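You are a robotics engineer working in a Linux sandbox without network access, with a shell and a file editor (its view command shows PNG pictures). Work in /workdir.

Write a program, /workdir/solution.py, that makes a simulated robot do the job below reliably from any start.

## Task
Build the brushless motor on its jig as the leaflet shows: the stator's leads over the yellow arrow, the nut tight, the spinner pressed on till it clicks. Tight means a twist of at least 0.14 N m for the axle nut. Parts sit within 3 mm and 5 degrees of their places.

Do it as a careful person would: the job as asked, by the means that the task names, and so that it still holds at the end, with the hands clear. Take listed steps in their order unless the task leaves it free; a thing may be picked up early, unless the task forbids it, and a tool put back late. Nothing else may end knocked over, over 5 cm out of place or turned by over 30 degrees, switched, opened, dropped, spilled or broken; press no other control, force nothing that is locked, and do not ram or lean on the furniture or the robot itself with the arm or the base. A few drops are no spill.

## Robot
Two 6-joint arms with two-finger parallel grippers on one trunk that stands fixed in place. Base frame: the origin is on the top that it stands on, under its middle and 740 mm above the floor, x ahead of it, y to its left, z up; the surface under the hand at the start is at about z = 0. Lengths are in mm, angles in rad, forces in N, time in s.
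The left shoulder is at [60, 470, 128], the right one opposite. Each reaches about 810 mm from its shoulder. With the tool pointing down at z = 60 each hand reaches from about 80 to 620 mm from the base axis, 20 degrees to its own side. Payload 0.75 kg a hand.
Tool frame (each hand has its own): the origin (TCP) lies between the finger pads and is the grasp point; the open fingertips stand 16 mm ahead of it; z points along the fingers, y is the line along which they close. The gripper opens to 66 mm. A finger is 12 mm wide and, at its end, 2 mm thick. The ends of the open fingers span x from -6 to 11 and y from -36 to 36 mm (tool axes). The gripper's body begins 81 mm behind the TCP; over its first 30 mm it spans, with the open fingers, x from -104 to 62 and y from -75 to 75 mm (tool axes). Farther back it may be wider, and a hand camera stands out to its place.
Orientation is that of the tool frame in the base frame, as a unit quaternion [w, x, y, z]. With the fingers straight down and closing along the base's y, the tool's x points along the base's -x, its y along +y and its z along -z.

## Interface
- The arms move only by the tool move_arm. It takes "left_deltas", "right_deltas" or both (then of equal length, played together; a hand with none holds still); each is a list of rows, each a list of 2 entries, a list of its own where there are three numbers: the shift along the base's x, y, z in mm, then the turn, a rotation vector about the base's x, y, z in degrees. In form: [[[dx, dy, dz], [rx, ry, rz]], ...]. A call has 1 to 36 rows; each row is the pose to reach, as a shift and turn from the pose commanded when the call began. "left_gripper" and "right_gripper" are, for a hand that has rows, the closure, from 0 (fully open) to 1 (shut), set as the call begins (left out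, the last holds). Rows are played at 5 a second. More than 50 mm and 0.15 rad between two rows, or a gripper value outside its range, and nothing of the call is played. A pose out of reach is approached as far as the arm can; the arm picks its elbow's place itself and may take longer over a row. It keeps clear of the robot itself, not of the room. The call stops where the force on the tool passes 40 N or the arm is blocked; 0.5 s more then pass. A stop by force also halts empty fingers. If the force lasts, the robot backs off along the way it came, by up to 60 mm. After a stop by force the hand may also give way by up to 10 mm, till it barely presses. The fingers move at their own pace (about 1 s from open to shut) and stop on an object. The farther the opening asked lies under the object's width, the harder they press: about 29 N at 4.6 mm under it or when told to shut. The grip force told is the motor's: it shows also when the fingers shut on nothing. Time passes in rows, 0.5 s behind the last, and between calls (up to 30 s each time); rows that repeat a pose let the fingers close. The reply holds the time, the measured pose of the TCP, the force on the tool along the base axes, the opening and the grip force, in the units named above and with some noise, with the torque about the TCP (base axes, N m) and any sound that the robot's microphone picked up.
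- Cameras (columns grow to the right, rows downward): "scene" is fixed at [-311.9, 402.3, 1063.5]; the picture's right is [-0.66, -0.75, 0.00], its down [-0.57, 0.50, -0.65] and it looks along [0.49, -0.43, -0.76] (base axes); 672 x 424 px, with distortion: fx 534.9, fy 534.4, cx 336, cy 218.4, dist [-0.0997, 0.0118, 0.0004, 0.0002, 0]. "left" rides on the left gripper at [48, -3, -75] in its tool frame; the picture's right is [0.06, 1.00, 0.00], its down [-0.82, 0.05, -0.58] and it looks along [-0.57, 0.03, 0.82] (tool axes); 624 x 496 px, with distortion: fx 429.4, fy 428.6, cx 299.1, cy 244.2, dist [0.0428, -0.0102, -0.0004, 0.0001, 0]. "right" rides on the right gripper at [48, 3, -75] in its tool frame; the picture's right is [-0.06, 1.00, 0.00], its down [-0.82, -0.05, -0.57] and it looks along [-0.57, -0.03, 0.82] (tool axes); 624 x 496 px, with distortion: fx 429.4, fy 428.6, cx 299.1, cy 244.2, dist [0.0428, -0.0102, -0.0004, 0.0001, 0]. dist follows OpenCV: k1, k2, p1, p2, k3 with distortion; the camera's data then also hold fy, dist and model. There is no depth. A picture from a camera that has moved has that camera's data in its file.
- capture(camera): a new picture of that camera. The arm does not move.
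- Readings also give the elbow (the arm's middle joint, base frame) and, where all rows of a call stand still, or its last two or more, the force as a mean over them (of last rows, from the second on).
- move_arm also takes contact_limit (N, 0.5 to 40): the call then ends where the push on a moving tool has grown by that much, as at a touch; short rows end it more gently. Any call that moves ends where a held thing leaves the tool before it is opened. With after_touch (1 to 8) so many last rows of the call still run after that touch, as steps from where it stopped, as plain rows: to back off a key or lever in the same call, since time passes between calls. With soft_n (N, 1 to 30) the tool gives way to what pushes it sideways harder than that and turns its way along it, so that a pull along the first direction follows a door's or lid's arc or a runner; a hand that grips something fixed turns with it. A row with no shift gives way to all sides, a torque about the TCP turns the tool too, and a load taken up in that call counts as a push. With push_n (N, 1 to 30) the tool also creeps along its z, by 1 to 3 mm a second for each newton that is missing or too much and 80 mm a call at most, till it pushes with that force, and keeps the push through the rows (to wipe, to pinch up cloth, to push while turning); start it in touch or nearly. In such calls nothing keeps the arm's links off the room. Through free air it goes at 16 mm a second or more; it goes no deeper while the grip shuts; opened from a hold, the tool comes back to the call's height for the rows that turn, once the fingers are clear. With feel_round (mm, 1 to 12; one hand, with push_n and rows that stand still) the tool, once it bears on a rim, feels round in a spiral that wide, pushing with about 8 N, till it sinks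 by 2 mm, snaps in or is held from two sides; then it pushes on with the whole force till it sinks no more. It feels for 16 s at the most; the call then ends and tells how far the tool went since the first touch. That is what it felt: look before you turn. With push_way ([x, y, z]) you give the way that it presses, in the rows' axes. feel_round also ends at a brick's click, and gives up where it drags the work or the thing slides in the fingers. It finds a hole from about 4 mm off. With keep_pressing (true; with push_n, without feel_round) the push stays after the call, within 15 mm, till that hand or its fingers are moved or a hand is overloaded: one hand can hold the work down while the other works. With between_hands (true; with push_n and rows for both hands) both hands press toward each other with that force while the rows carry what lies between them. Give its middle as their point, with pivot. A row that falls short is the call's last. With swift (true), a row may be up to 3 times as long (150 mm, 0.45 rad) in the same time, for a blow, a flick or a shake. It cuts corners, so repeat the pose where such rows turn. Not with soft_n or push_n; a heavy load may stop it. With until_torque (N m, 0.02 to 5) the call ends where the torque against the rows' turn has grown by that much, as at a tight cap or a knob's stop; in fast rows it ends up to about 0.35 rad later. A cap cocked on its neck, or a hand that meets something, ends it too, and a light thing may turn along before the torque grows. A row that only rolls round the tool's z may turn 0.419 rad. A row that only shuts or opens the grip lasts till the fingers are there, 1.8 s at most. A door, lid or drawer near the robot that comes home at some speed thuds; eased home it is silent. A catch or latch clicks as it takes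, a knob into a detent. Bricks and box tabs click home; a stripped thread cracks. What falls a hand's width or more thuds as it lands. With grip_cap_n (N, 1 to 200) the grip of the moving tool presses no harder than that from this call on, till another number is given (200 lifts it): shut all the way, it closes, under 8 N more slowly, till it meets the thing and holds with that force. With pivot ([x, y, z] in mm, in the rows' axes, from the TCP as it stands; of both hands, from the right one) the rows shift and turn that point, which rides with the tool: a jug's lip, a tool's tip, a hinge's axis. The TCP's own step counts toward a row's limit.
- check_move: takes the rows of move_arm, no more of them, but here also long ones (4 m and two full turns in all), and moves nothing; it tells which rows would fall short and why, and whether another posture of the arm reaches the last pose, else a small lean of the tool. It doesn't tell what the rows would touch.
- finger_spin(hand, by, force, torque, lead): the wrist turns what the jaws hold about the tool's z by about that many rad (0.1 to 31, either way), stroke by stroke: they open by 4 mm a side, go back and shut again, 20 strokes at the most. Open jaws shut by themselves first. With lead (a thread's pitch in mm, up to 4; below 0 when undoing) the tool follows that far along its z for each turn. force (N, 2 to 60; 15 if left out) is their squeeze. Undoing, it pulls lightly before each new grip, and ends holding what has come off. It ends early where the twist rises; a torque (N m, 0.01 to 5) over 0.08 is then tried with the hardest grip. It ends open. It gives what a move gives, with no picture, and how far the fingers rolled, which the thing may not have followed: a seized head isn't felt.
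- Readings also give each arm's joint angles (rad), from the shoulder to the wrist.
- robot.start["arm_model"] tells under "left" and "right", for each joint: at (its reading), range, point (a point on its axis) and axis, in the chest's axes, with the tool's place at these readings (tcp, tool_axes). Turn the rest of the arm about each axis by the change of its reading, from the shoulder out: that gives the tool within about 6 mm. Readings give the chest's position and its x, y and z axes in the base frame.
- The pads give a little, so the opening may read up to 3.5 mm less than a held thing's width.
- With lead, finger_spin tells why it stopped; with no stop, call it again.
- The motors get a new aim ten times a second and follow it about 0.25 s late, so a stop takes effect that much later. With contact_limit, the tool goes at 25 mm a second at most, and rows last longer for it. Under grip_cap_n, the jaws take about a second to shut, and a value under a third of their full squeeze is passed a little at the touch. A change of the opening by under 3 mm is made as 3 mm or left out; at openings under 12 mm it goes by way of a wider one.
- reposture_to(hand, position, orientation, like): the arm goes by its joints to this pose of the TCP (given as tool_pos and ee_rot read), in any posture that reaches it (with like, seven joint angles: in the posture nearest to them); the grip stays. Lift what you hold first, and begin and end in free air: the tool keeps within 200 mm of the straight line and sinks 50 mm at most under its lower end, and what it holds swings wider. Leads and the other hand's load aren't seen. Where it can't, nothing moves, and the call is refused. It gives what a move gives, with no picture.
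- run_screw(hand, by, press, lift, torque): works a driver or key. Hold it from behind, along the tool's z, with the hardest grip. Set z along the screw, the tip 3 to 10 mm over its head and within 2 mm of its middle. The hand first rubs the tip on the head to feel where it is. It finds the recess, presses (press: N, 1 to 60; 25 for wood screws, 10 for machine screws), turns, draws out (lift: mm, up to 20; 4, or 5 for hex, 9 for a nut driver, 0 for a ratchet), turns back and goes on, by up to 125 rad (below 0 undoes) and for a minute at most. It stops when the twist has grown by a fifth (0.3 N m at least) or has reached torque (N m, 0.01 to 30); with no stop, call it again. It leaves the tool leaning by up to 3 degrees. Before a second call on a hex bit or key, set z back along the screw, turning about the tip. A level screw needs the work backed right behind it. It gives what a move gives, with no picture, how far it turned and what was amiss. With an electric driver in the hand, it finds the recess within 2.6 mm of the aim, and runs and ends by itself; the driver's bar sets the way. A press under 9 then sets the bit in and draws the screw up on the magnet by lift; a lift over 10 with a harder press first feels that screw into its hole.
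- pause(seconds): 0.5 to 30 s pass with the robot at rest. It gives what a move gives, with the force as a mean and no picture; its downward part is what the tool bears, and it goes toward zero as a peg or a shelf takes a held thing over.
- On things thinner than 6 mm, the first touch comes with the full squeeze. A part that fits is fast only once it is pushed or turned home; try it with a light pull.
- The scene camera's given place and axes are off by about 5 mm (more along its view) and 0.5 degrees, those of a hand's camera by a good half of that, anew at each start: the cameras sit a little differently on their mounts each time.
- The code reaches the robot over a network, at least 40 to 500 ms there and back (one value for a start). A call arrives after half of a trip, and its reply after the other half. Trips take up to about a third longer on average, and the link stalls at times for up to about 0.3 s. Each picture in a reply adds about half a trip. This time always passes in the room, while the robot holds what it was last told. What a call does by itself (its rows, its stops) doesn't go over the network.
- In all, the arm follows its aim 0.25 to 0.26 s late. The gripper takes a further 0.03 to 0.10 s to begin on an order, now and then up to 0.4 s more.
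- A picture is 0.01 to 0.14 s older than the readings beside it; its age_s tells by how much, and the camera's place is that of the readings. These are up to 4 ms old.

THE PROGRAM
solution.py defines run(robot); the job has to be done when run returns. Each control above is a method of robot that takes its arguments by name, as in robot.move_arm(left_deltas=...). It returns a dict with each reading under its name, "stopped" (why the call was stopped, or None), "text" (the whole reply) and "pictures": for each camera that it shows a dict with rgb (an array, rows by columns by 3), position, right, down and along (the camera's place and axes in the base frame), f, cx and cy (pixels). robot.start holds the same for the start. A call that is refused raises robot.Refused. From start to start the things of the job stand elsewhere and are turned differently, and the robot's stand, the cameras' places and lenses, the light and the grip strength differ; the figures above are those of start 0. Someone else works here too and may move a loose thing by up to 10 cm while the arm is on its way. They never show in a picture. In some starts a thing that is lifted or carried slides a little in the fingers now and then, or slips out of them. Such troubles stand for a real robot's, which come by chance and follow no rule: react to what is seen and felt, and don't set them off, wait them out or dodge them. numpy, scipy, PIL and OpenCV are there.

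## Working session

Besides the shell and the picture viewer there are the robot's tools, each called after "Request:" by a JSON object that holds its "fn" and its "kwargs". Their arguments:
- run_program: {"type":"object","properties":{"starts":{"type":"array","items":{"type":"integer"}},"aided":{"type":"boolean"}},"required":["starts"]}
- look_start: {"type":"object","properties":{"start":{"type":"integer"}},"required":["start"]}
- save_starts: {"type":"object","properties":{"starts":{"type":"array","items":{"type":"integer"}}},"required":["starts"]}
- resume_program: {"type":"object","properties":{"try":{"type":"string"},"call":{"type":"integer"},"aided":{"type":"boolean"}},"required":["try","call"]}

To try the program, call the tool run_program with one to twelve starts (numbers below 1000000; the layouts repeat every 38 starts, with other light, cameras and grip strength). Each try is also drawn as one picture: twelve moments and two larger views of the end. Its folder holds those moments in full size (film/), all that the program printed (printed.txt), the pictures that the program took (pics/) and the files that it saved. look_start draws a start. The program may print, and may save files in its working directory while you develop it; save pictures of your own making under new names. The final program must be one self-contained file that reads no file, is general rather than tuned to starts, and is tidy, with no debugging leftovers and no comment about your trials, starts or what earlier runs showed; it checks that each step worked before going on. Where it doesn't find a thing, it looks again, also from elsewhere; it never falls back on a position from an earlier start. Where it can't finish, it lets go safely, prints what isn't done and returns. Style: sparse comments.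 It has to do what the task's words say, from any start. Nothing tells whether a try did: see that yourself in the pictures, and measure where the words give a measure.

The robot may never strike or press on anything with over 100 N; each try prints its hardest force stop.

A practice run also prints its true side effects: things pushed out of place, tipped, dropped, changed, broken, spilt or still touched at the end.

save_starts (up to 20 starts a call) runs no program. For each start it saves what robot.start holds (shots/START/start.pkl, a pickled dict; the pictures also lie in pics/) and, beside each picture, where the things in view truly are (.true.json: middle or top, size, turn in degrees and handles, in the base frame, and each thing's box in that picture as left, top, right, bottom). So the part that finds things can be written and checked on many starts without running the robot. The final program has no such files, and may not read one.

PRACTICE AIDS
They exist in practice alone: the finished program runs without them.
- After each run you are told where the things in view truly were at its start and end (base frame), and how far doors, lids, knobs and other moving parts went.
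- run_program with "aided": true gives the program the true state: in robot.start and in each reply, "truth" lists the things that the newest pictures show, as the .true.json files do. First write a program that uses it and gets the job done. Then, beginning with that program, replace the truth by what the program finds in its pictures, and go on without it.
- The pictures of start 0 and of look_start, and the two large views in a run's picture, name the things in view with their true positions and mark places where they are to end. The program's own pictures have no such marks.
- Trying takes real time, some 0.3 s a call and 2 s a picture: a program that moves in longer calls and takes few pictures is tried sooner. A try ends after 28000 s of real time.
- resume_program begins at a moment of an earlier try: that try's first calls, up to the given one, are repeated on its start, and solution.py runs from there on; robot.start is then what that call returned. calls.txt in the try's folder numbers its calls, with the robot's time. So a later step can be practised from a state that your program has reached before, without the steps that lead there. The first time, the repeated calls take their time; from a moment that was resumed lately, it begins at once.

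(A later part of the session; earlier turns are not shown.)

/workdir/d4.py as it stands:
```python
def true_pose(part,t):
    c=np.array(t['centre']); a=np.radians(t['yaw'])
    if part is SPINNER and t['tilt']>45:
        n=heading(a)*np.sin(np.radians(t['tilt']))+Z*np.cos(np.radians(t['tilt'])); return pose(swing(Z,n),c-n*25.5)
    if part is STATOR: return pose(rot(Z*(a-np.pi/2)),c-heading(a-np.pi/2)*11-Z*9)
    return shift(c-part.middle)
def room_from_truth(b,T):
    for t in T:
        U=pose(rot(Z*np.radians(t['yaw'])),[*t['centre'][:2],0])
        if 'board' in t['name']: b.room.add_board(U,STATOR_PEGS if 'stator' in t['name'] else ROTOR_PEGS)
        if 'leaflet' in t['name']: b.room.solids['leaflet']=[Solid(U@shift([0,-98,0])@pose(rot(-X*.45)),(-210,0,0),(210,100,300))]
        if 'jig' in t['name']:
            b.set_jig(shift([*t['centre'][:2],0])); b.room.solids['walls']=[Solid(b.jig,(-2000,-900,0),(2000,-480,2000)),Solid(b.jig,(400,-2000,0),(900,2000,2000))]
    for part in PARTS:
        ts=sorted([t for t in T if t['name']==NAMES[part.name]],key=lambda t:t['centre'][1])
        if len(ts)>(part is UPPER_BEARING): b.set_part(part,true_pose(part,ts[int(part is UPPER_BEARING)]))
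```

```bash
cd /workdir && grep -E "=====|down|miss|at seat|after" runs/014_start31/dev.txt | cut -c1-210 | head -32; echo; grep -E "=====|down|miss|at seat|after" runs/014_start25/dev.txt | cut -c1-150 | head -90
```

```text
[119] ===== stator
[138] miss [ 1.9 -0.2 10.6 -0.5 -0.0 -0.1]
[143] miss [-0.1  0.4 -1.2 -0.1 -0.6 -0.2]
[144] down 56.38 True [-0.3  0.9 55.6 -0.2 -0.4 -0.6] [0.8 0.9 2.6] 45.4 None
[145] down 49.38 True [-1.2  1.8 47.9 -0.1 -0.0 -0.2] [1.5 0.6 1.2] 45.4 None
[146] down 42.38 True [-1.4  1.3 43.2  0.2 -0.1 -0.4] [0.6 0.6 1.9] 45.4 None
[147] down 35.38 True [-1.3  1.3 35.6  0.2 -0.1 -0.6] [1.4 0.9 1.9] 45.4 None
[148] down 28.38 True [-0.6  1.2 28.5 -0.2  0.0 -0.0] [1.1 1.6 2.1] 45.4 None
[149] down 21.38 True [-1.1  1.1 21.2 -0.0 -0.1 -0.0] [0.4 0.6 2.1] 45.4 None
[150] down 14.38 True [-1.2  1.0 17.6  0.1  0.1 -0.5] [0.5 0.0 8.7] 45.4 None
[151] down 7.38 True [-2.0  0.8 10.7 -0.1 -0.1 -0.1] [-1.4 -0.8 11.9] 45.4 None
[152] at seat 10.72 [   2.4   -0.8   35.1   -0.3    0.1 -179.9]
[158] after 31 0.41 [ -2.7  -3.9  29.2   9.7 -10.8 173.0] [{'name': 'wound stator', 'centre': [321.0, -151.0, 47.0], 'size': [44.0, 66.0, 18.0], 'yaw': -91.0, 'tilt': 14, 'foot_top_z': [28.0, 66.0]}]
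[161] after 14 0.18 [ -0.4  -2.5  31.0  -6.3  -9.7 141.9] [{'name': 'wound stator', 'centre': [321.0, -151.0, 47.0], 'size': [44.0, 66.0, 18.0], 'yaw': -91.0, 'tilt': 14, 'foot_top_z': [28.0, 66.0]}]
[161] ===== lower bearing
[179] down 24.85 True [ 2.5  2.4 27.1  0.4 -0.3 -0.1] [-2.3 -7.4  1.4] 24.8 None
[180] down 17.85 True [ 0.9  0.3 18.6  0.5 -0.2 -0.6] [-0.2  0.4  3.6] 24.8 None
[181] down 10.85 True [ 1.6 -0.9  9.9 -0.2 -0.2 -0.0] [-1.4 -4.7  0.7] 24.8 None
[182] down 3.85 True [ 0.6 -0.9  4.4 -0.1 -0.0 -0.3] [0.7 1.3 3.0] 24.8 None
[183] down 0.35 True [ 1.0  0.4  1.4  0.1 -0.1 -0.2] [0.4 1.0 2.6] 24.8 None
[184] down -3.15 True [ 1.3  1.2  0.9  0.2 -0.1 -0.2] [ 1.1 -0.9 13.5] 24.8 None
[205] down 21.52 True [-0.3 -1.1 20.1  0.1  0.2 -0.0] [1.5 0.6 3.3] 24.3 None
[206] down 14.52 True [ 0.2 -0.3 14.0  0.0  0.1 -0.0] [0.8 0.0 2.0] 24.3 None
[207] down 7.52 True [-0.8 -2.2  5.2 -0.4  0.3 -0.1] [-0.1 -0.7  2.8] 24.3 None
[208] down 4.02 True [ 0.8  2.3  5.7  0.3 -0.2 -0.2] [-1.8 -7.9  1.0] 24.3 None
[209] down 0.52 True [-0.5  0.2  0.2  0.2  0.0  0.3] [-2.2 -3.5  3.9] 24.3 None
[210] down -2.98 True [ 0.2  1.0  0.4  0.4 -0.3 -0.2] [-3.5 -8.5  8.7] 24.3 None
[211] down -6 True [ 0.3  1.4  0.1  0.6 -0.0  0.3] [-2.4 -6.1 17.4] 24.3 None
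[231] down 21.97 True [ 0.1  0.5 23.6  0.4 -0.2 -0.2] [-7.9  0.8  0.6] 24.7 None
[232] down 14.97 True [-0.7 -2.6 13.3 -0.0 -0.2 -0.2] [ 1.0 -0.9  3.9] 24.7 None
[233] down 7.97 True [-0.0 -0.7  7.5 -0.2 -0.2  0.2] [-8.6  0.9  1.5] 24.7 None
[234] down 4.47 True [-0.7 -3.7  2.3 -0.7 -0.0  0.2] [0.3 0.0 3.9] 24.7 None

[119] ===== stator
[137] miss [ 7.2  2.1 10.3  0.2 -0.3 -3.4]
[142] miss [-0.1  0.6 -0.3 -0.1  0.4 -0.2]
[143] down 57.31 True [ 3.8  2.7 51.9  0.5 -0.5  0.3] [-4.4 -2.2 -0.5] 44.2 None
[144] down 50.31 True [ 1.3 -0.0 49.1  0.1 -0.3 -0.0] [-5.5 -4.3  0.5] 44.2 None
[145] down 43.31 True [ 2.8  1.0 41.5  0.1 -0.3  0.4] [1.4 1.4 2.7] 44.2 None
[146] down 36.31 True [ 2.0  0.5 35.4  0.2 -0.4  0.3] [0.9 0.7 3.3] 44.2 None
[147] down 29.31 True [ 0.7 -0.3 29.1 -0.2  0.1  0.0] [1.0 0.9 2.9] 44.2 None
[148] down 22.31 True [ 0.7  0.5 21.9  0.1 -0.4 -0.3] [ 0.1 -1.1  0.7] 44.2 None
[149] down 15.31 True [ 0.1 -0.5 16.2  0.2 -0.2  0.1] [-0.9 -0.1  2.1] 44.2 None
[150] down 8.31 True [-0.1 -1.1  7.8 -0.0 -0.1  0.0] [2.1 0.9 2.4] 44.2 None
[151] down 4.81 True [-0.1 -1.5  5.8 -0.3  0.2  0.0] [2.4 1.7 2.8] 44.2 None
[152] down 1.31 True [ 0.0 -1.4  3.8 -0.6  0.2  0.1] [2.9 2.0 3.3] 44.2 None
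[153] down -1.0 True [-0.3 -1.4 -0.1 -0.1 -0.1 -0.4] [2.9 1.2 2.2] 44.2 None
[154] at seat -0.09 [ -0.1   1.3  25.4   0.4  -0.2 179.6]
[160] after 74 1.0 [  0.4   0.7  23.7  -0.3  -1.4 179.6] [{'name': 'wound stator', 'centre': [319.0, -150.0, 34.0], 'size': [44.0, 66.0, 18.0], 'yaw':
[163] after 73 0.99 [  0.9   0.7  24.5  -1.3  -0.7 178.5] [{'name': 'wound stator', 'centre': [319.0, -150.0, 34.0], 'size': [44.0, 66.0, 18.0], 'yaw'
[163] ===== lower bearing
[181] miss [-1.8  1.0 15.4 -0.0  0.2 -0.4]
[185] miss [-0.0 -0.1  0.9 -0.1  0.2 -0.1]
[186] down 40.94 True [-0.1 -1.2 40.8 -0.3  0.2 -0.1] [1.4 1.0 4.3] 24.5 None
[187] down 33.94 True [-0.2 -1.0 33.2 -0.2  0.1 -0.1] [1.4 0.9 3.8] 24.5 None
[188] down 26.94 True [-0.1 -0.0 25.3 -0.1 -0.1  0.2] [ 0.9 -0.9  3.8] 24.5 None
[189] down 19.94 True [-0.0 -0.3 19.0 -0.2  0.1 -0.3] [ 0.3 -0.9  3.8] 24.5 None
[190] down 12.94 True [ 0.1 -0.2 12.9  0.1 -0.0  0.1] [-0.2 -0.4  4.3] 24.5 None
[191] down 5.94 True [ 0.1 -0.1  7.0 -0.1 -0.0  0.1] [0.7 0.1 4.1] 24.5 None
[192] down 2.44 True [ 0.0 -0.1  2.4 -0.2 -0.0 -0.5] [ 0.9 -0.1  5.0] 24.5 None
[193] down -1.0 True [ 0.2 -0.0  1.4  0.4  0.2 -0.3] [-0.5  0.6 13.9] 24.5 None
[194] at seat 1.41 [  0.3   0.2  43.6   0.4   0.3 -15.1]
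[200] after 30 1.0 [   0.7    0.7   43.3    0.2    0.3 -180.0] [{'name': 'ball bearing', 'centre': [269.0, 138.0, 23.0], 'size': [25.0, 25.0, 8.0], 'y
[203] after 29 1.0 [  1.0   0.6  43.6  -1.0  -0.3 180.0] [{'name': 'ball bearing', 'centre': [269.0, 138.0, 23.0], 'size': [25.0, 25.0, 8.0], 'yaw': -
[203] ===== spacer
[221] miss [ 2.0 -1.6 12.3  1.0 -0.3 -0.8]
[226] miss [-0.7  0.2 -0.3  0.5 -0.5  0.2]
[227] down 31.7 True [ 0.7  0.2 32.7  0.3  0.0  0.2] [-1.2 -1.0  3.2] 14.0 None
[228] down 24.7 True [-0.1 -0.8 23.8 -0.1  0.1 -0.2] [2.1 1.7 3.6] 14.0 None
[229] down 17.7 True [ 0.1 -0.4 17.3 -0.2  0.2  0.3] [-0.4 -0.1  3.2] 14.0 None
[230] down 10.7 True [ 0.1  0.0 10.6 -0.1  0.2 -0.0] [0.4 0.8 3.2] 14.0 None
[231] down 3.7 True [ 0.1 -0.1  2.5 -0.3  0.2 -0.1] [0.5 0.4 4.3] 14.0 None
[232] down 0.2 True [ 0.4  0.1  1.3 -0.0 -0.2  0.2] [1.8 1.9 6.7] 14.0 None
[233] down -1.0 True [ 0.4  0.2  1.0  0.3  0.1 -0.1] [-2.6 -2.6 10.7] 14.0 None
[234] at seat 1.0 [  0.4  -0.3  51.1   0.3   0.1 -15.0]
[240] after 16 0.57 [  -1.4   -3.8   53.3   -0.2    0.0 -180.0] [{'name': 'brass spacer', 'centre': [330.0, -150.0, 56.0], 'size': [15.0, 15.0, 9.0], 
[243] after 17 0.61 [  -0.5    0.1   49.1   -0.4    0.2 -180.0] [{'name': 'brass spacer', 'centre': [330.0, -150.0, 56.0], 'size': [15.0, 15.0, 9.0], 
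[243] ===== upper bearing
[263] miss [-1.2  3.3 16.4  1.2 -0.2 -0.2]
[266] miss [-1.1 -0.8  1.1  0.6 -0.3 -0.0]
[270] miss [-0.7  0.1 -0.3  0.1 -0.3  0.1]
[271] down 22.67 True [-0.1  0.5 22.1  0.1 -0.1  0.4] [-0.4 -0.2  3.1] 25.0 None
[272] down 15.67 True [ 0.1  0.0 18.1 -0.0 -0.2  0.2] [-0.7 -0.7  8.3] 25.0 None
[273] down 8.67 True [-0.1 -0.3 11.6  0.0  0.1  0.0] [-3.8 -3.0 11.0] 25.0 None
[274] at seat 11.61 [  0.4   0.1  70.1  -0.0   0.1 -29.8]
[280] after 27 1.0 [  0.1  -0.2  60.2  -0.2  -0.6 180.0] [{'name': 'ball bearing', 'centre': [330.0, -150.0, 64.0], 'size': [25.0, 25.0, 8.0], 'yaw': 
[283] after 28 1.0 [   0.5    0.5   60.1    1.0    0.4 -180.0] [{'name': 'ball bearing', 'centre': [330.0, -150.0, 64.0], 'size': [25.0, 25.0, 8.0], '
[283] ===== rotor bell
[301] miss [1.9 3.0 9.7 0.2 0.2 0.0]
[304] miss [ 0.2 -0.0  1.4 -0.4  0.2  0.0]
[305] down 55.03 True [-0.9  2.3 56.1  0.3  0.1 -0.2] [3.3 4.6 1.8] 32.2 None
[306] down 48.03 True [-0.3  0.5 47.1  0.0 -0.0  0.0] [1.0 1.0 2.6] 32.2 None
[307] down 41.03 True [-0.5  0.2 41.4 -0.1  0.1 -0.3] [0.9 1.6 2.6] 32.2 None
[308] down 34.03 True [-0.9  0.9 34.1  0.1  0.3  0.2] [0.3 0.8 3.3] 32.2 None
[309] down 27.03 True [ 0.5 -0.4 25.9 -0.2  0.1 -0.5] [2.0 1.3 2.4] 32.2 None
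[310] down 20.03 True [-0.4  0.3 19.2  0.3  0.1  0.2] [0.7 1.0 1.4] 32.2 None
[311] down 13.03 True [-0.1  0.2 14.3  0.2  0.1 -0.4] [-0.3 -0.7  3.1] 32.2 None
[312] down 6.03 True [ 0.4  0.0  5.4 -0.1 -0.2  0.2] [1.8 0.2 2.7] 32.2 None
[313] down 2.53 True [ 0.4 -0.0  2.8  0.0  0.0 -0.6] [ 0.2 -1.1  3.1] 32.2 None
[314] down -0.97 True [ 0.1  0.1  1.1 -0.0  0.1 -0.2] [-0.7 -2.0  7.2] 32.2 None
[315] down -1.0 True [ 0.4  0.1  0.8  0.0 -0.1  0.2] [ 0.2 -0.3 12.8] 32.2 None
[316] at seat 0.83 [ 0.6  0.3 30.0  0.2  0.0 15.4]
[322] after 60 0.9 [  0.7   0.8  28.9  -0.4   0.5 180.0] [{'name': 'rotor bell', 'centre': [330.0, -149.0, 50.0], 'size': [54.0, 54.0, 41.0], 'yaw': -
[325] after 61 0.95 [  0.7   0.9  29.4  -0.3   0.3 180.0] [{'name': 'rotor bell', 'centre': [330.0, -149.0, 50.0], 'size': [54.0, 54.0, 41.0], 'yaw': 
[325] ===== collar
[347] miss [ 3.0 -1.1  8.2 -0.6  0.0 -1.0]
[359] miss [-0.4  0.1  1.3  0.5  0.7 -0.1]
[360] down 15.92 True [ 0.9  0.6 15.0 -0.0 -0.2 -0.3] [2.8 2.1 2.8] 21.0 None
[361] down 8.92 True [ 0.4  0.3  9.6  0.3 -0.0  0.1] [0.3 0.2 5.3] 21.0 None
[362] down 5.42 True [ 0.0  0.1  5.9  0.1 -0.2  0.1] [0.5 0.5 3.8] 21.0 None
[363] down 1.92 True [-0.2  0.0  2.3 -0.1  0.0 -0.3] [-0.4  0.3  3.0] 21.0 None
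[364] down -1.0 True [ 0.0  0.1  0.8 -0.2  0.1 -0.1] [-1.2  0.0  9.2] 21.0 None
[365] at seat 0.84 [ 0.5 -0.0 68.5  0.1  0.3 14.9]
[371] after 26 0.93 [  0.1   0.3  68.1   0.0   0.0 180.0] [{'name': 'axle collar', 'centre': [330.0, -150.0, 73.0], 'size': [20.0, 20.0, 10.0], 'yaw':
[374] after 30 1.0 [   1.1    0.8   67.7    0.2   -0.3 -180.0] [{'name': 'axle collar', 'centre': [330.0, -150.0, 73.0], 'size': [20.0, 20.0, 10.0], '
[374] ===== nut
[391] miss [ 1.2  3.0 11.3 -0.4  0.0 -0.4]
[405] miss [0.4 0.0 0.5 0.4 0.1 0.1]
[406] down 1.96 True [ 1.9 -0.9  2.7 -0.0 -0.5  0.1] [1.2 1.0 3.8] 23.2 None
[407] down -1.0 True [ 0.2  0.0  0.6 -0.1  0.0 -0.3] [ 0.7  2.0 12.8] 23.0 None
[408] at seat 0.62 [ 0.5 -0.2 84.5  0.1  0.1 44.8]
[418] after 38 0.88 [  0.2   0.7  78.5   0.1   0.3 180.0] [{'name': 'axle nut', 'centre': [330.0, -150.0, 86.0], 'size': [25.0, 24.0, 13.0], 'yaw': 10
[421] after 34 0.72 [   1.1    1.0   79.1   -0.0   -0.1 -180.0] [{'name': 'axle nut', 'centre': [330.0, -150.0, 86.0], 'size': [25.0, 24.0, 13.0], 'ya
```

```bash
cd /workdir && grep -E "stroke|back|grip|twist|open" runs/017_start25/dev.txt | cut -c1-200 | head -48; grep -E "press" runs/014_start25/dev.txt | cut -c1-120 | head; cat o1.py; cat o1a.txt o1b.txt | cut -c1-220 | head -40
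```

```text
[392] gripped 23.0 25.7 [ 0.0  0.6  0.6 -0.1 -0.0  0.1] [ 5.3 -0.9  0.3]
[407] stroke 0 True 2.78 None [24.0 11.0  5.0] [-3.4 -3.1 -1.4] 23.2 [-0.7  0.4  0.2] 2.51 84.43 [([330.0, -150.0, 91.0], 142.0, 0, [84.0, 97.0])]
[410] back -2.68 None [ 12.0 -14.0  -2.0] [-6.4 -6.9 -1.6] 36.2 [-1.3 -2.3 -1.5] 2.78
[421] grip 15.4 -2.66 None [-9.0 13.0  0.0] [4.5 6.2 0.2] 24.2 [-0.4  0.4 -0.0] 0.21
[424] stroke 1 True 2.79 None [ 24.0 -16.0   3.0] [-5.0 -4.0 -8.0] 24.5 [-1.1 -0.6  4.8] 2.07 83.34 [([330.0, -150.0, 90.0], -166.0, 0, [83.0, 96.0])]
[427] back -2.68 None [-4.0  4.0  4.0] [-4.5 -4.9 -1.2] 36.5 [ 0.4 -1.2  8.9] 1.01
[431] grip 14.9 -2.67 None [-9.0 10.0 -2.0] [ 4.8  4.4 -0.6] 23.5 [0.2 0.6 1.0] 0.36
[434] stroke 2 True 2.78 None [ 17.0 -21.0   6.0] [-1.4 -3.5 -3.9] 23.5 [-0.2 -1.0  1.9] 1.67 82.25 [([330.0, -152.0, 89.0], -112.0, 0, [82.0, 95.0])]
[437] back -2.67 None [ 20.0 -11.0   0.0] [-4.7 -6.5 -2.0] 36.5 [-2.2 -0.9  5.9] 0.82
[439] grip 15.4 -2.67 None [9.0 0.0 1.0] [-3.3 -5.4  2.7] 24.2 [ 1.3 -0.9 -0.2] 0.45
[442] stroke 3 True 2.79 None [ 18.0 -13.0   3.0] [ -7.8 -10.4   0.1] 23.2 [-0.8 -3.2 -2.8] 1.23 81.16 [([331.0, -152.0, 88.0], -75.0, 0, [81.0, 94.0])]
[445] back -2.67 None [23.0 -6.0 -6.0] [-5.5 -6.9 -1.2] 36.2 [ 0.5 -0.2 -0.6] 0.4
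[446] grip 14.9 -2.67 None [18.0 -9.0 -7.0] [-4.1 -5.9 -0.9] 24.2 [ 1.3 -0.9 -0.7] 0.37
[449] stroke 4 True 2.79 None [ 18.0 -18.0   1.0] [-6.1 -6.7  0.4] 23.2 [-0.6 -2.7 -2.0] 1.33 80.07 [([331.0, -152.0, 87.0], -39.0, 0, [80.0, 93.0])]
[452] back -2.67 None [-6.0 17.0 -5.0] [-1.8 -2.6  0.2] 36.2 [ 0.4 -0.2 -0.3] 0.29
[453] grip 14.4 -2.68 None [ 23.0 -12.0  -6.0] [-6.2 -8.4  0.6] 24.2 [ 0.8 -1.0 -0.2] 0.13
[455] stroke 5 False 0.86 stopped in row 28 (right hand): the torque grew by the amount asked; the commanded pose is now the measured one [  4.0 -14.0 -11.0] [-2.5 -2.1  0.7] 23.5 [ 2.1 -2.2 -1.5] 2.7
[463] grip 24.0 26.1 [2.4 3.2 1.8] [-17.0  14.0   2.0] [([331.0, -152.0, 86.0], 107.0, 0, [79.0, 92.0])]
[464] twist 0 -2700.73 -2711.44 [-12.0 -23.0   8.0] [1.2 0.5 0.7] 24.0 
[465] twist 1 -2685.73 -2709.49 [-16.0  17.0  20.0] [2.6 2.1 1.9] 24.0 
[467] twist 2 -2670.73 -2704.91 [ -9.0 -15.0  27.0] [2.5 1.7 0.5] 24.0 [([331.0, -152.0, 86.0], 107.0, 0, [79.0, 92.0])]
[468] twist 3 -2655.73 -2687.08 [26.0 -7.0 19.0] [-0.6 -1.4  0.6] 24.0 
[469] twist 4 -2640.73 -2675.04 [ -2.0 -10.0  25.0] [ 3.0  1.7 -0.6] 24.0 
[471] twist 5 -2625.73 -2654.68 [12.0  8.0 20.0] [1.6 1.7 0.2] 24.0 [([331.0, -152.0, 86.0], 107.0, 0, [79.0, 92.0])]
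[472] twist 6 -2610.73 -2640.02 [17.0  1.0 16.0] [ 2.5  1.1 -0.8] 24.0 
[473] twist 7 -2595.73 -2621.6 [13.0  1.0 20.0] [ 1.4  1.8 -0.6] 24.0 
[475] twist 8 -2580.73 -2613.94 [ -6.0 -17.0  20.0] [1.1 1.3 0.3] 24.0 [([331.0, -152.0, 86.0], 107.0, 0, [79.0, 92.0])]
[476] twist 9 -2565.73 -2589.55 [13.0 -4.0 18.0] [1.0 0.8 0.5] 24.0 
[477] twist 10 -2550.73 -2574.04 [10.0  2.0 12.0] [1.8 1.1 0.5] 24.0 
[479] twist 11 -2535.73 -2557.77 [ 2.0 -1.0 15.0] [ 1.7  1.8 -0.5] 24.0 [([331.0, -152.0, 86.0], 107.0, 0, [79.0, 92.0])]
[480] twist 12 -2520.73 -2544.23 [ 25.0 -10.0  12.0] [-0.6 -2.4  0.2] 24.0 
[481] twist 13 -2505.73 -2526.03 [19.0 -6.0 13.0] [-1.0 -2.4  0.1] 24.0 
[483] twist 14 -2490.73 -2510.0 [ 22.0 -11.0  14.0] [-2.2 -0.8 -0.1] 24.0 [([331.0, -152.0, 86.0], 107.0, 0, [79.0, 92.0])]
[484] twist 15 -2475.73 -2496.66 [21.0 -9.0  9.0] [-1.9 -1.8  0.5] 24.0 
[485] twist 16 -2460.73 -2482.39 [ 22.0 -15.0   9.0] [-2.3 -1.4  0.1] 23.8 
[487] twist 17 -2445.73 -2468.16 [ 22.0 -13.0   5.0] [-1.5 -1.8 -0.6] 23.8 [([331.0, -152.0, 86.0], 107.0, 0, [79.0, 92.0])]
[488] twist 18 -2430.73 -2447.89 [ 16.0 -19.0   6.0] [-1.2 -1.5  0.4] 23.8 
[489] twist 19 -2415.73 -2425.95 [ 8.0 -6.0  3.0] [-0.3 -2.6 -0.3] 23.5 
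[491] twist 20 -2335.73 -2360.86 [ -2.0 -18.0  13.0] [0.1 0.3 0.5] 23.2 [([331.0, -152.0, 86.0], 107.0, 0, [79.0, 92.0])]
[492] twist 21 -2255.73 -2298.96 [-13.0  -6.0  27.0] [ 0.7 -0.7  0.7] 23.0 
[493] twist 22 -2175.73 -2226.85 [-14.0   1.0  33.0] [ 1.5  1.0 -0.2] 23.0 
[495] twist 23 -2095.73 -2147.43 [-15.0   8.0  35.0] [2.5 1.6 0.2] 23.2 [([331.0, -152.0, 86.0], 100.0, 0, [79.0, 92.0])]
[496] twist 24 -2015.73 -2071.22 [-12.0   7.0  39.0] [4.0 2.9 2.0] 23.5 
[497] twist 25 -1935.73 -1985.02 [-18.0   3.0  34.0] [2.4 1.2 0.2] 23.8 
[499] twist 26 -1855.73 -1875.36 [ 24.0 -24.0  -1.0] [ 0.2 -1.8  0.7] 23.5 [([331.0, -152.0, 86.0], 100.0, 0, [79.0, 92.0])]
[500] twist 27 -1775.73 -1800.24 [-2.0 -5.0  6.0] [3.7 1.7 2.4] 23.0 
[501] twist 28 -1695.73 -1728.67 [ 0.0 -9.0 14.0] [4.7 1.8 2.9] 22.5 
[503] twist 29 -1615.73 -1657.44 [16.0 -7.0 15.0] [ 0.7 -2.2  1.0] 22.5 [([331.0, -152.0, 86.0], 100.0, 0, [79.0, 92.0])]
[468] dump press
[476] press -3 True [-0.2 -1.0 -1.5  0.1  0.2  0.5] [1.4 0.7 4.5] 24.5 None ['stopped', 'text', 'time', 'chest position'
[478] press -1 True [-0.1 -0.8 -1.5  0.1 -0.1 -0.3] [5.2 5.2 4.5] 22.8 None ['stopped', 'text', 'time', 'chest position'
[480] press 1 True [-0.3 -0.7 -0.6  0.1 -0.2  0.1] [ 0.0 -0.5  7.9] 24.5 None ['stopped', 'text', 'time', 'chest positio
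[482] press 3 True [-1.1 -0.6  0.2  0.1 -0.5 -0.1] [ 0.9  0.9 11.6] 25.2 None ['stopped', 'text', 'time', 'chest positio
[484] press 5 True [-1.1 -0.5  0.4  0.1 -0.5 -0.1] [-0.2  0.5 13.5] 25.2 None ['stopped', 'text', 'time', 'chest positio
[486] press 7 True [-1.6 -0.5  3.0 -0.0 -0.8 -0.2] [ 0.9  0.9 16.5] 27.0 None ['stopped', 'text', 'time', 'chest positio
[488] press 9 True [-1.6 -0.5  3.1 -0.0 -0.8 -0.2] [-1.1 -1.5 20.7] 27.0 None ['stopped', 'text', 'time', 'chest positio
[490] press 11 True [-1.9 -0.5  3.5  0.0 -0.9 -0.2] [ 0.3  0.3 26.5] 27.2 None ['stopped', 'text', 'time', 'chest positi
[492] press 13 True [-2.5 -0.5  5.6  0.1 -1.1 -0.2] [ 0.8 -0.4 32.2] 28.5 None ['stopped', 'text', 'time', 'chest positi
from ds import *
import json,time,sys
exec(open('devlog.py').read()); exec(open('d4.py').read())
for s in map(int,sys.argv[1:]) if sys.argv[1:] else range(38):
    T={}
    for c in ['scene','left','right']:
        for t in json.load(open(f'shots/{s}/pics/000_{c}.true.json'))['things']: T[(t['name'],tuple(t['centre']))]=t
    b=Bench(FR(pickle.load(open(f'shots/{s}/start.pkl','rb')))); room_from_truth(b,list(T.values())); out=[]; t0=time.time()
    for part in PARTS:
        if part not in b.loose: continue
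        T=b.loose[part]; o=best_grasps(b.right,b.room,part,T,OnAxle(b.jig,part)); txt=''
        if o: txt=f"{o[0][0]:.1f}/{np.degrees(slant(T@o[0][1])):.0f}"
        if not o or o[0][0]>5:
            for h in(b.right,b.left):
                for lying in(False,True)[:1+(part is SPINNER)]:
                    sp=free_spots(h,b.room,part,lying); o=best_grasps(h,b.room,part,T,SetAside(part,sp,lying)) if len(sp) else []
                    if o: txt+=f" [{h.side[0]}{'L' if lying else ''} {o[0][0]:.1f}/{np.degrees(slant(T@o[0][1])):.0f}]"
        out.append(part.name[:3]+' '+(txt or 'NONE')); del b.room.solids[part]; b.room.solids['jig']+=part_solids(part,b.jig@shift(Z*part.seat)@pose(rot(Z*np.pi)))
    print(s,'; '.join(out),f'{time.time()-t0:.0f}s',flush=True)
0 sta 0.8/8; low 0.2/0; spa 0.8/15; upp 2.2/30; rot 0.1/0; col 0.2/0; nut 0.2/0; spi 6.7/33 [r 7.0/40] [rL 0.4/1] 29s
2 sta 5.1/45 [r 5.0/45] [l 0.1/0]; low 0.2/0; spa 0.3/0; upp 2.2/30; rot 0.1/0; col 0.2/0; nut 0.2/0; spi NONE 37s
4 sta 4.8/30; low 0.2/0; spa 0.4/8; upp 1.2/23; rot 0.1/0; col 0.2/0; nut  [r 0.5/8] [l 3.9/38]; spi 5.7/27 [r 5.0/42] [rL 0.3/3] 40s
6 sta 1.3/23; low 1.6/23; spa 0.3/0; upp 1.3/23; rot 0.1/0; col 0.2/0; nut 0.2/0; spi 5.3/39 [r 5.2/39] [rL 0.0/1] 31s
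8 low 0.0/0; spa 0.3/0; upp 0.5/15; rot 0.1/0; col 0.2/0; nut 0.2/0; spi 7.0/33 [r 7.9/47] [rL 2.6/26] 21s
10 sta 4.6/38; low 0.2/0; spa 0.3/0; upp 0.5/15; rot 0.1/0; col 0.2/0; nut 0.2/0; spi 6.9/24 [rL 0.1/1] 27s
12 sta 1.6/0; low 0.2/0; spa 0.3/0; upp 1.2/23; rot 0.1/0; col 0.2/0; nut  [r 1.3/15]; spi 8.0/20 [rL 0.0/1] 33s
14 sta 0.3/8; low 0.2/0; spa 0.3/0; upp 0.7/15; rot 0.1/0; col 0.2/0; nut 0.2/0; spi NONE 23s
16 sta 2.8/30; low 0.4/8; spa 0.3/0; upp 1.4/23; rot 0.1/0; col 0.2/0; nut 0.2/0; spi 6.8/33 [r 6.1/47] [rL 0.0/1] [lL 1.3/18] 25s
18 sta 1.4/0; low 0.2/0; spa 0.3/0; upp 0.0/0; rot 0.1/0; col 0.2/0; nut 0.2/0; spi 6.3/24 [r 7.2/47] [rL 0.2/6] 24s
20 sta 4.9/38; low 0.2/0; spa 0.3/0; upp 0.5/15; rot 0.1/0; col 0.2/0; nut 0.2/0; spi 9.6/16 [rL 0.0/1] 23s
22 sta 0.2/8; low 0.2/0; spa 0.3/0; upp 1.2/23; rot 0.1/0; col 0.2/0; nut  [r 1.1/15]; spi NONE 33s
24 sta 3.3/30; low 0.2/0; spa 0.3/0; upp 0.1/8; rot 0.4/8; col 0.2/0; nut  [r 0.4/8]; spi 9.3/48 [r 9.3/48] [rL 3.5/24] 32s
26 sta 5.0/45 [r 4.8/38] [l 0.7/8]; low 0.2/0; spa 0.3/0; upp 1.2/23; rot 0.1/0; col 0.2/0; nut 0.2/0; spi 5.6/39 [r 5.2/46] [rL 0.1/1] 35s
28 sta 3.3/23; low 0.2/0; spa 0.3/0; upp 0.1/8; rot 0.1/0; col 0.2/0; nut 0.2/0; spi 6.2/31 [r 5.9/47] [rL 0.1/1] 25s
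30 sta  [l 1.2/8]; low 0.2/0; spa 0.3/0; upp 2.2/30; rot 0.1/0; col 0.2/0; nut 0.2/0; spi 5.2/38 [r 5.2/38] [rL 0.0/1] 33s
32 sta 1.2/0; low 0.2/0; spa 0.4/8; upp 0.5/15; rot 0.1/0; col 0.2/0; nut 0.2/0; spi  [rL 0.2/1] 22s
34 sta 6.0/45 [r 5.0/45] [l 0.0/0]; low 0.2/0; spa 0.3/0; upp 1.3/23; rot 0.1/0; col 0.2/0; nut 0.2/0; spi NONE 30s
36 sta 0.7/8; low 0.2/0; spa 0.3/0; upp 0.0/0; rot 0.1/0; col 0.2/0; nut 0.2/0; spi 7.1/33 [rL 1.9/20] 23s
1 sta 2.7/30; low 0.2/0; spa 0.4/8; upp 0.6/15; rot 0.1/0; col 0.2/0; nut 0.2/0; spi 5.9/31 [r 5.4/38] [rL 0.2/1] 31s
3 sta 1.2/0; low 0.2/0; spa 0.4/8; upp 2.2/30; rot 0.1/0; col 0.2/0; nut 0.2/0; spi 6.5/31 [rL 0.2/1] 28s
5 sta 1.7/0; low 0.2/0; spa 0.4/8; rot 0.0/0; col 0.2/0; nut 0.2/0; spi 6.9/24 [rL 0.2/1] 22s
7 sta 0.6/8; low 0.2/0; spa 0.3/0; upp 1.2/23; rot 0.1/0; col 0.2/0; nut 0.2/0; spi 6.1/31 [r 6.9/47] [rL 0.0/1] 30s
9 sta 2.4/30; low 0.2/0; spa 0.4/8; upp 0.1/8; rot 0.1/0; col 0.2/0; nut 0.2/0; spi 5.8/31 [r 6.5/47] [rL 0.2/1] 30s
11 sta 0.0/0; low 0.2/0; spa 0.4/8; upp 0.1/8; rot 0.2/8; col 0.2/0; nut 0.2/0; spi 5.8/31 [r 5.4/38] [rL 0.2/1] 27s
13 sta 1.6/23; low 0.2/0; spa 0.3/0; upp 0.1/8; rot 0.1/0; col 0.2/0; nut 0.2/0; spi 6.2/31 [r 6.0/47] [rL 0.1/1] 28s
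15 sta 2.2/15; low 0.2/0; spa 0.3/0; upp 0.0/0; rot 0.2/8; col 0.2/0; nut  [r 1.6/15]; spi 7.2/24 [rL 0.4/1] 35s
17 sta 4.3/38; low 0.6/8; spa 0.3/0; upp 1.4/23; rot 0.4/8; col 0.2/0; nut  [r 0.4/8]; spi 6.8/24 [r 9.5/51] [rL 0.0/1] [lL 1.4/18] 32s
19 sta 1.0/8; low 0.2/0; spa 0.3/0; upp 0.0/0; rot 0.1/0; col 0.2/0; nut 0.2/0; spi 5.2/38 [r 5.3/38] [rL 0.0/1] [l 6.1/47] [lL 7.0/47] 28s
21 sta 0.8/8; low 0.2/0; spa 0.8/15; upp 1.2/23; rot 0.1/0; col 0.2/0; nut 0.2/0; spi 5.7/30 [r 5.3/37] [rL 0.3/0] 26s
23 sta 4.8/38; low 0.2/0; spa 0.4/8; upp 0.1/8; rot 0.1/0; col 0.2/0; nut 0.2/0; spi 5.3/38 [r 5.3/38] [rL 0.0/1] [l 10.2/51] [lL 9.1/44] 26s
25 sta 2.4/15; low 0.2/0; spa 0.3/0; upp 1.2/23; rot 0.1/0; col 0.2/0; nut 0.2/0; spi 7.1/24 [rL 0.3/1] 26s
27 sta 3.7/23; low 0.2/0; spa 0.3/0; upp 0.6/15; rot 0.1/0; col 0.2/0; nut 0.2/0; spi 7.5/33 [rL 0.9/12] 25s
29 sta 2.4/23; low 0.2/0; spa 0.3/0; upp 0.1/8; rot 0.1/0; col 0.2/0; nut 0.2/0; spi 6.7/33 [r 5.8/47] [rL 0.0/1] [lL 3.0/31] 25s
31 sta 2.2/0; low 0.2/0; spa 0.8/15; upp 0.6/15; rot 0.1/0; col 0.2/0; nut 0.2/0; spi 5.5/39 [r 5.4/39] [rL 0.3/1] 24s
33 sta 1.2/15; low 0.2/0; spa 0.3/0; upp 0.6/15; rot 0.1/0; col 0.2/0; nut 0.2/0; spi 5.9/31 [r 5.4/46] [rL 0.3/1] 25s
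35 sta  [l 0.0/0]; low 0.3/8; spa 0.3/0; upp 2.2/30; rot 0.1/0; col 0.2/0; nut 0.2/0; spi 5.2/39 [r 5.2/46] [rL 0.0/1] 31s
37 sta 2.1/23; low 0.2/0; spa 0.8/15; upp 0.6/15; rot 0.1/0; col 0.2/0; nut  [r 0.9/15]; spi 8.5/26 [rL 0.1/1] [lL 3.0/31] 32s
```

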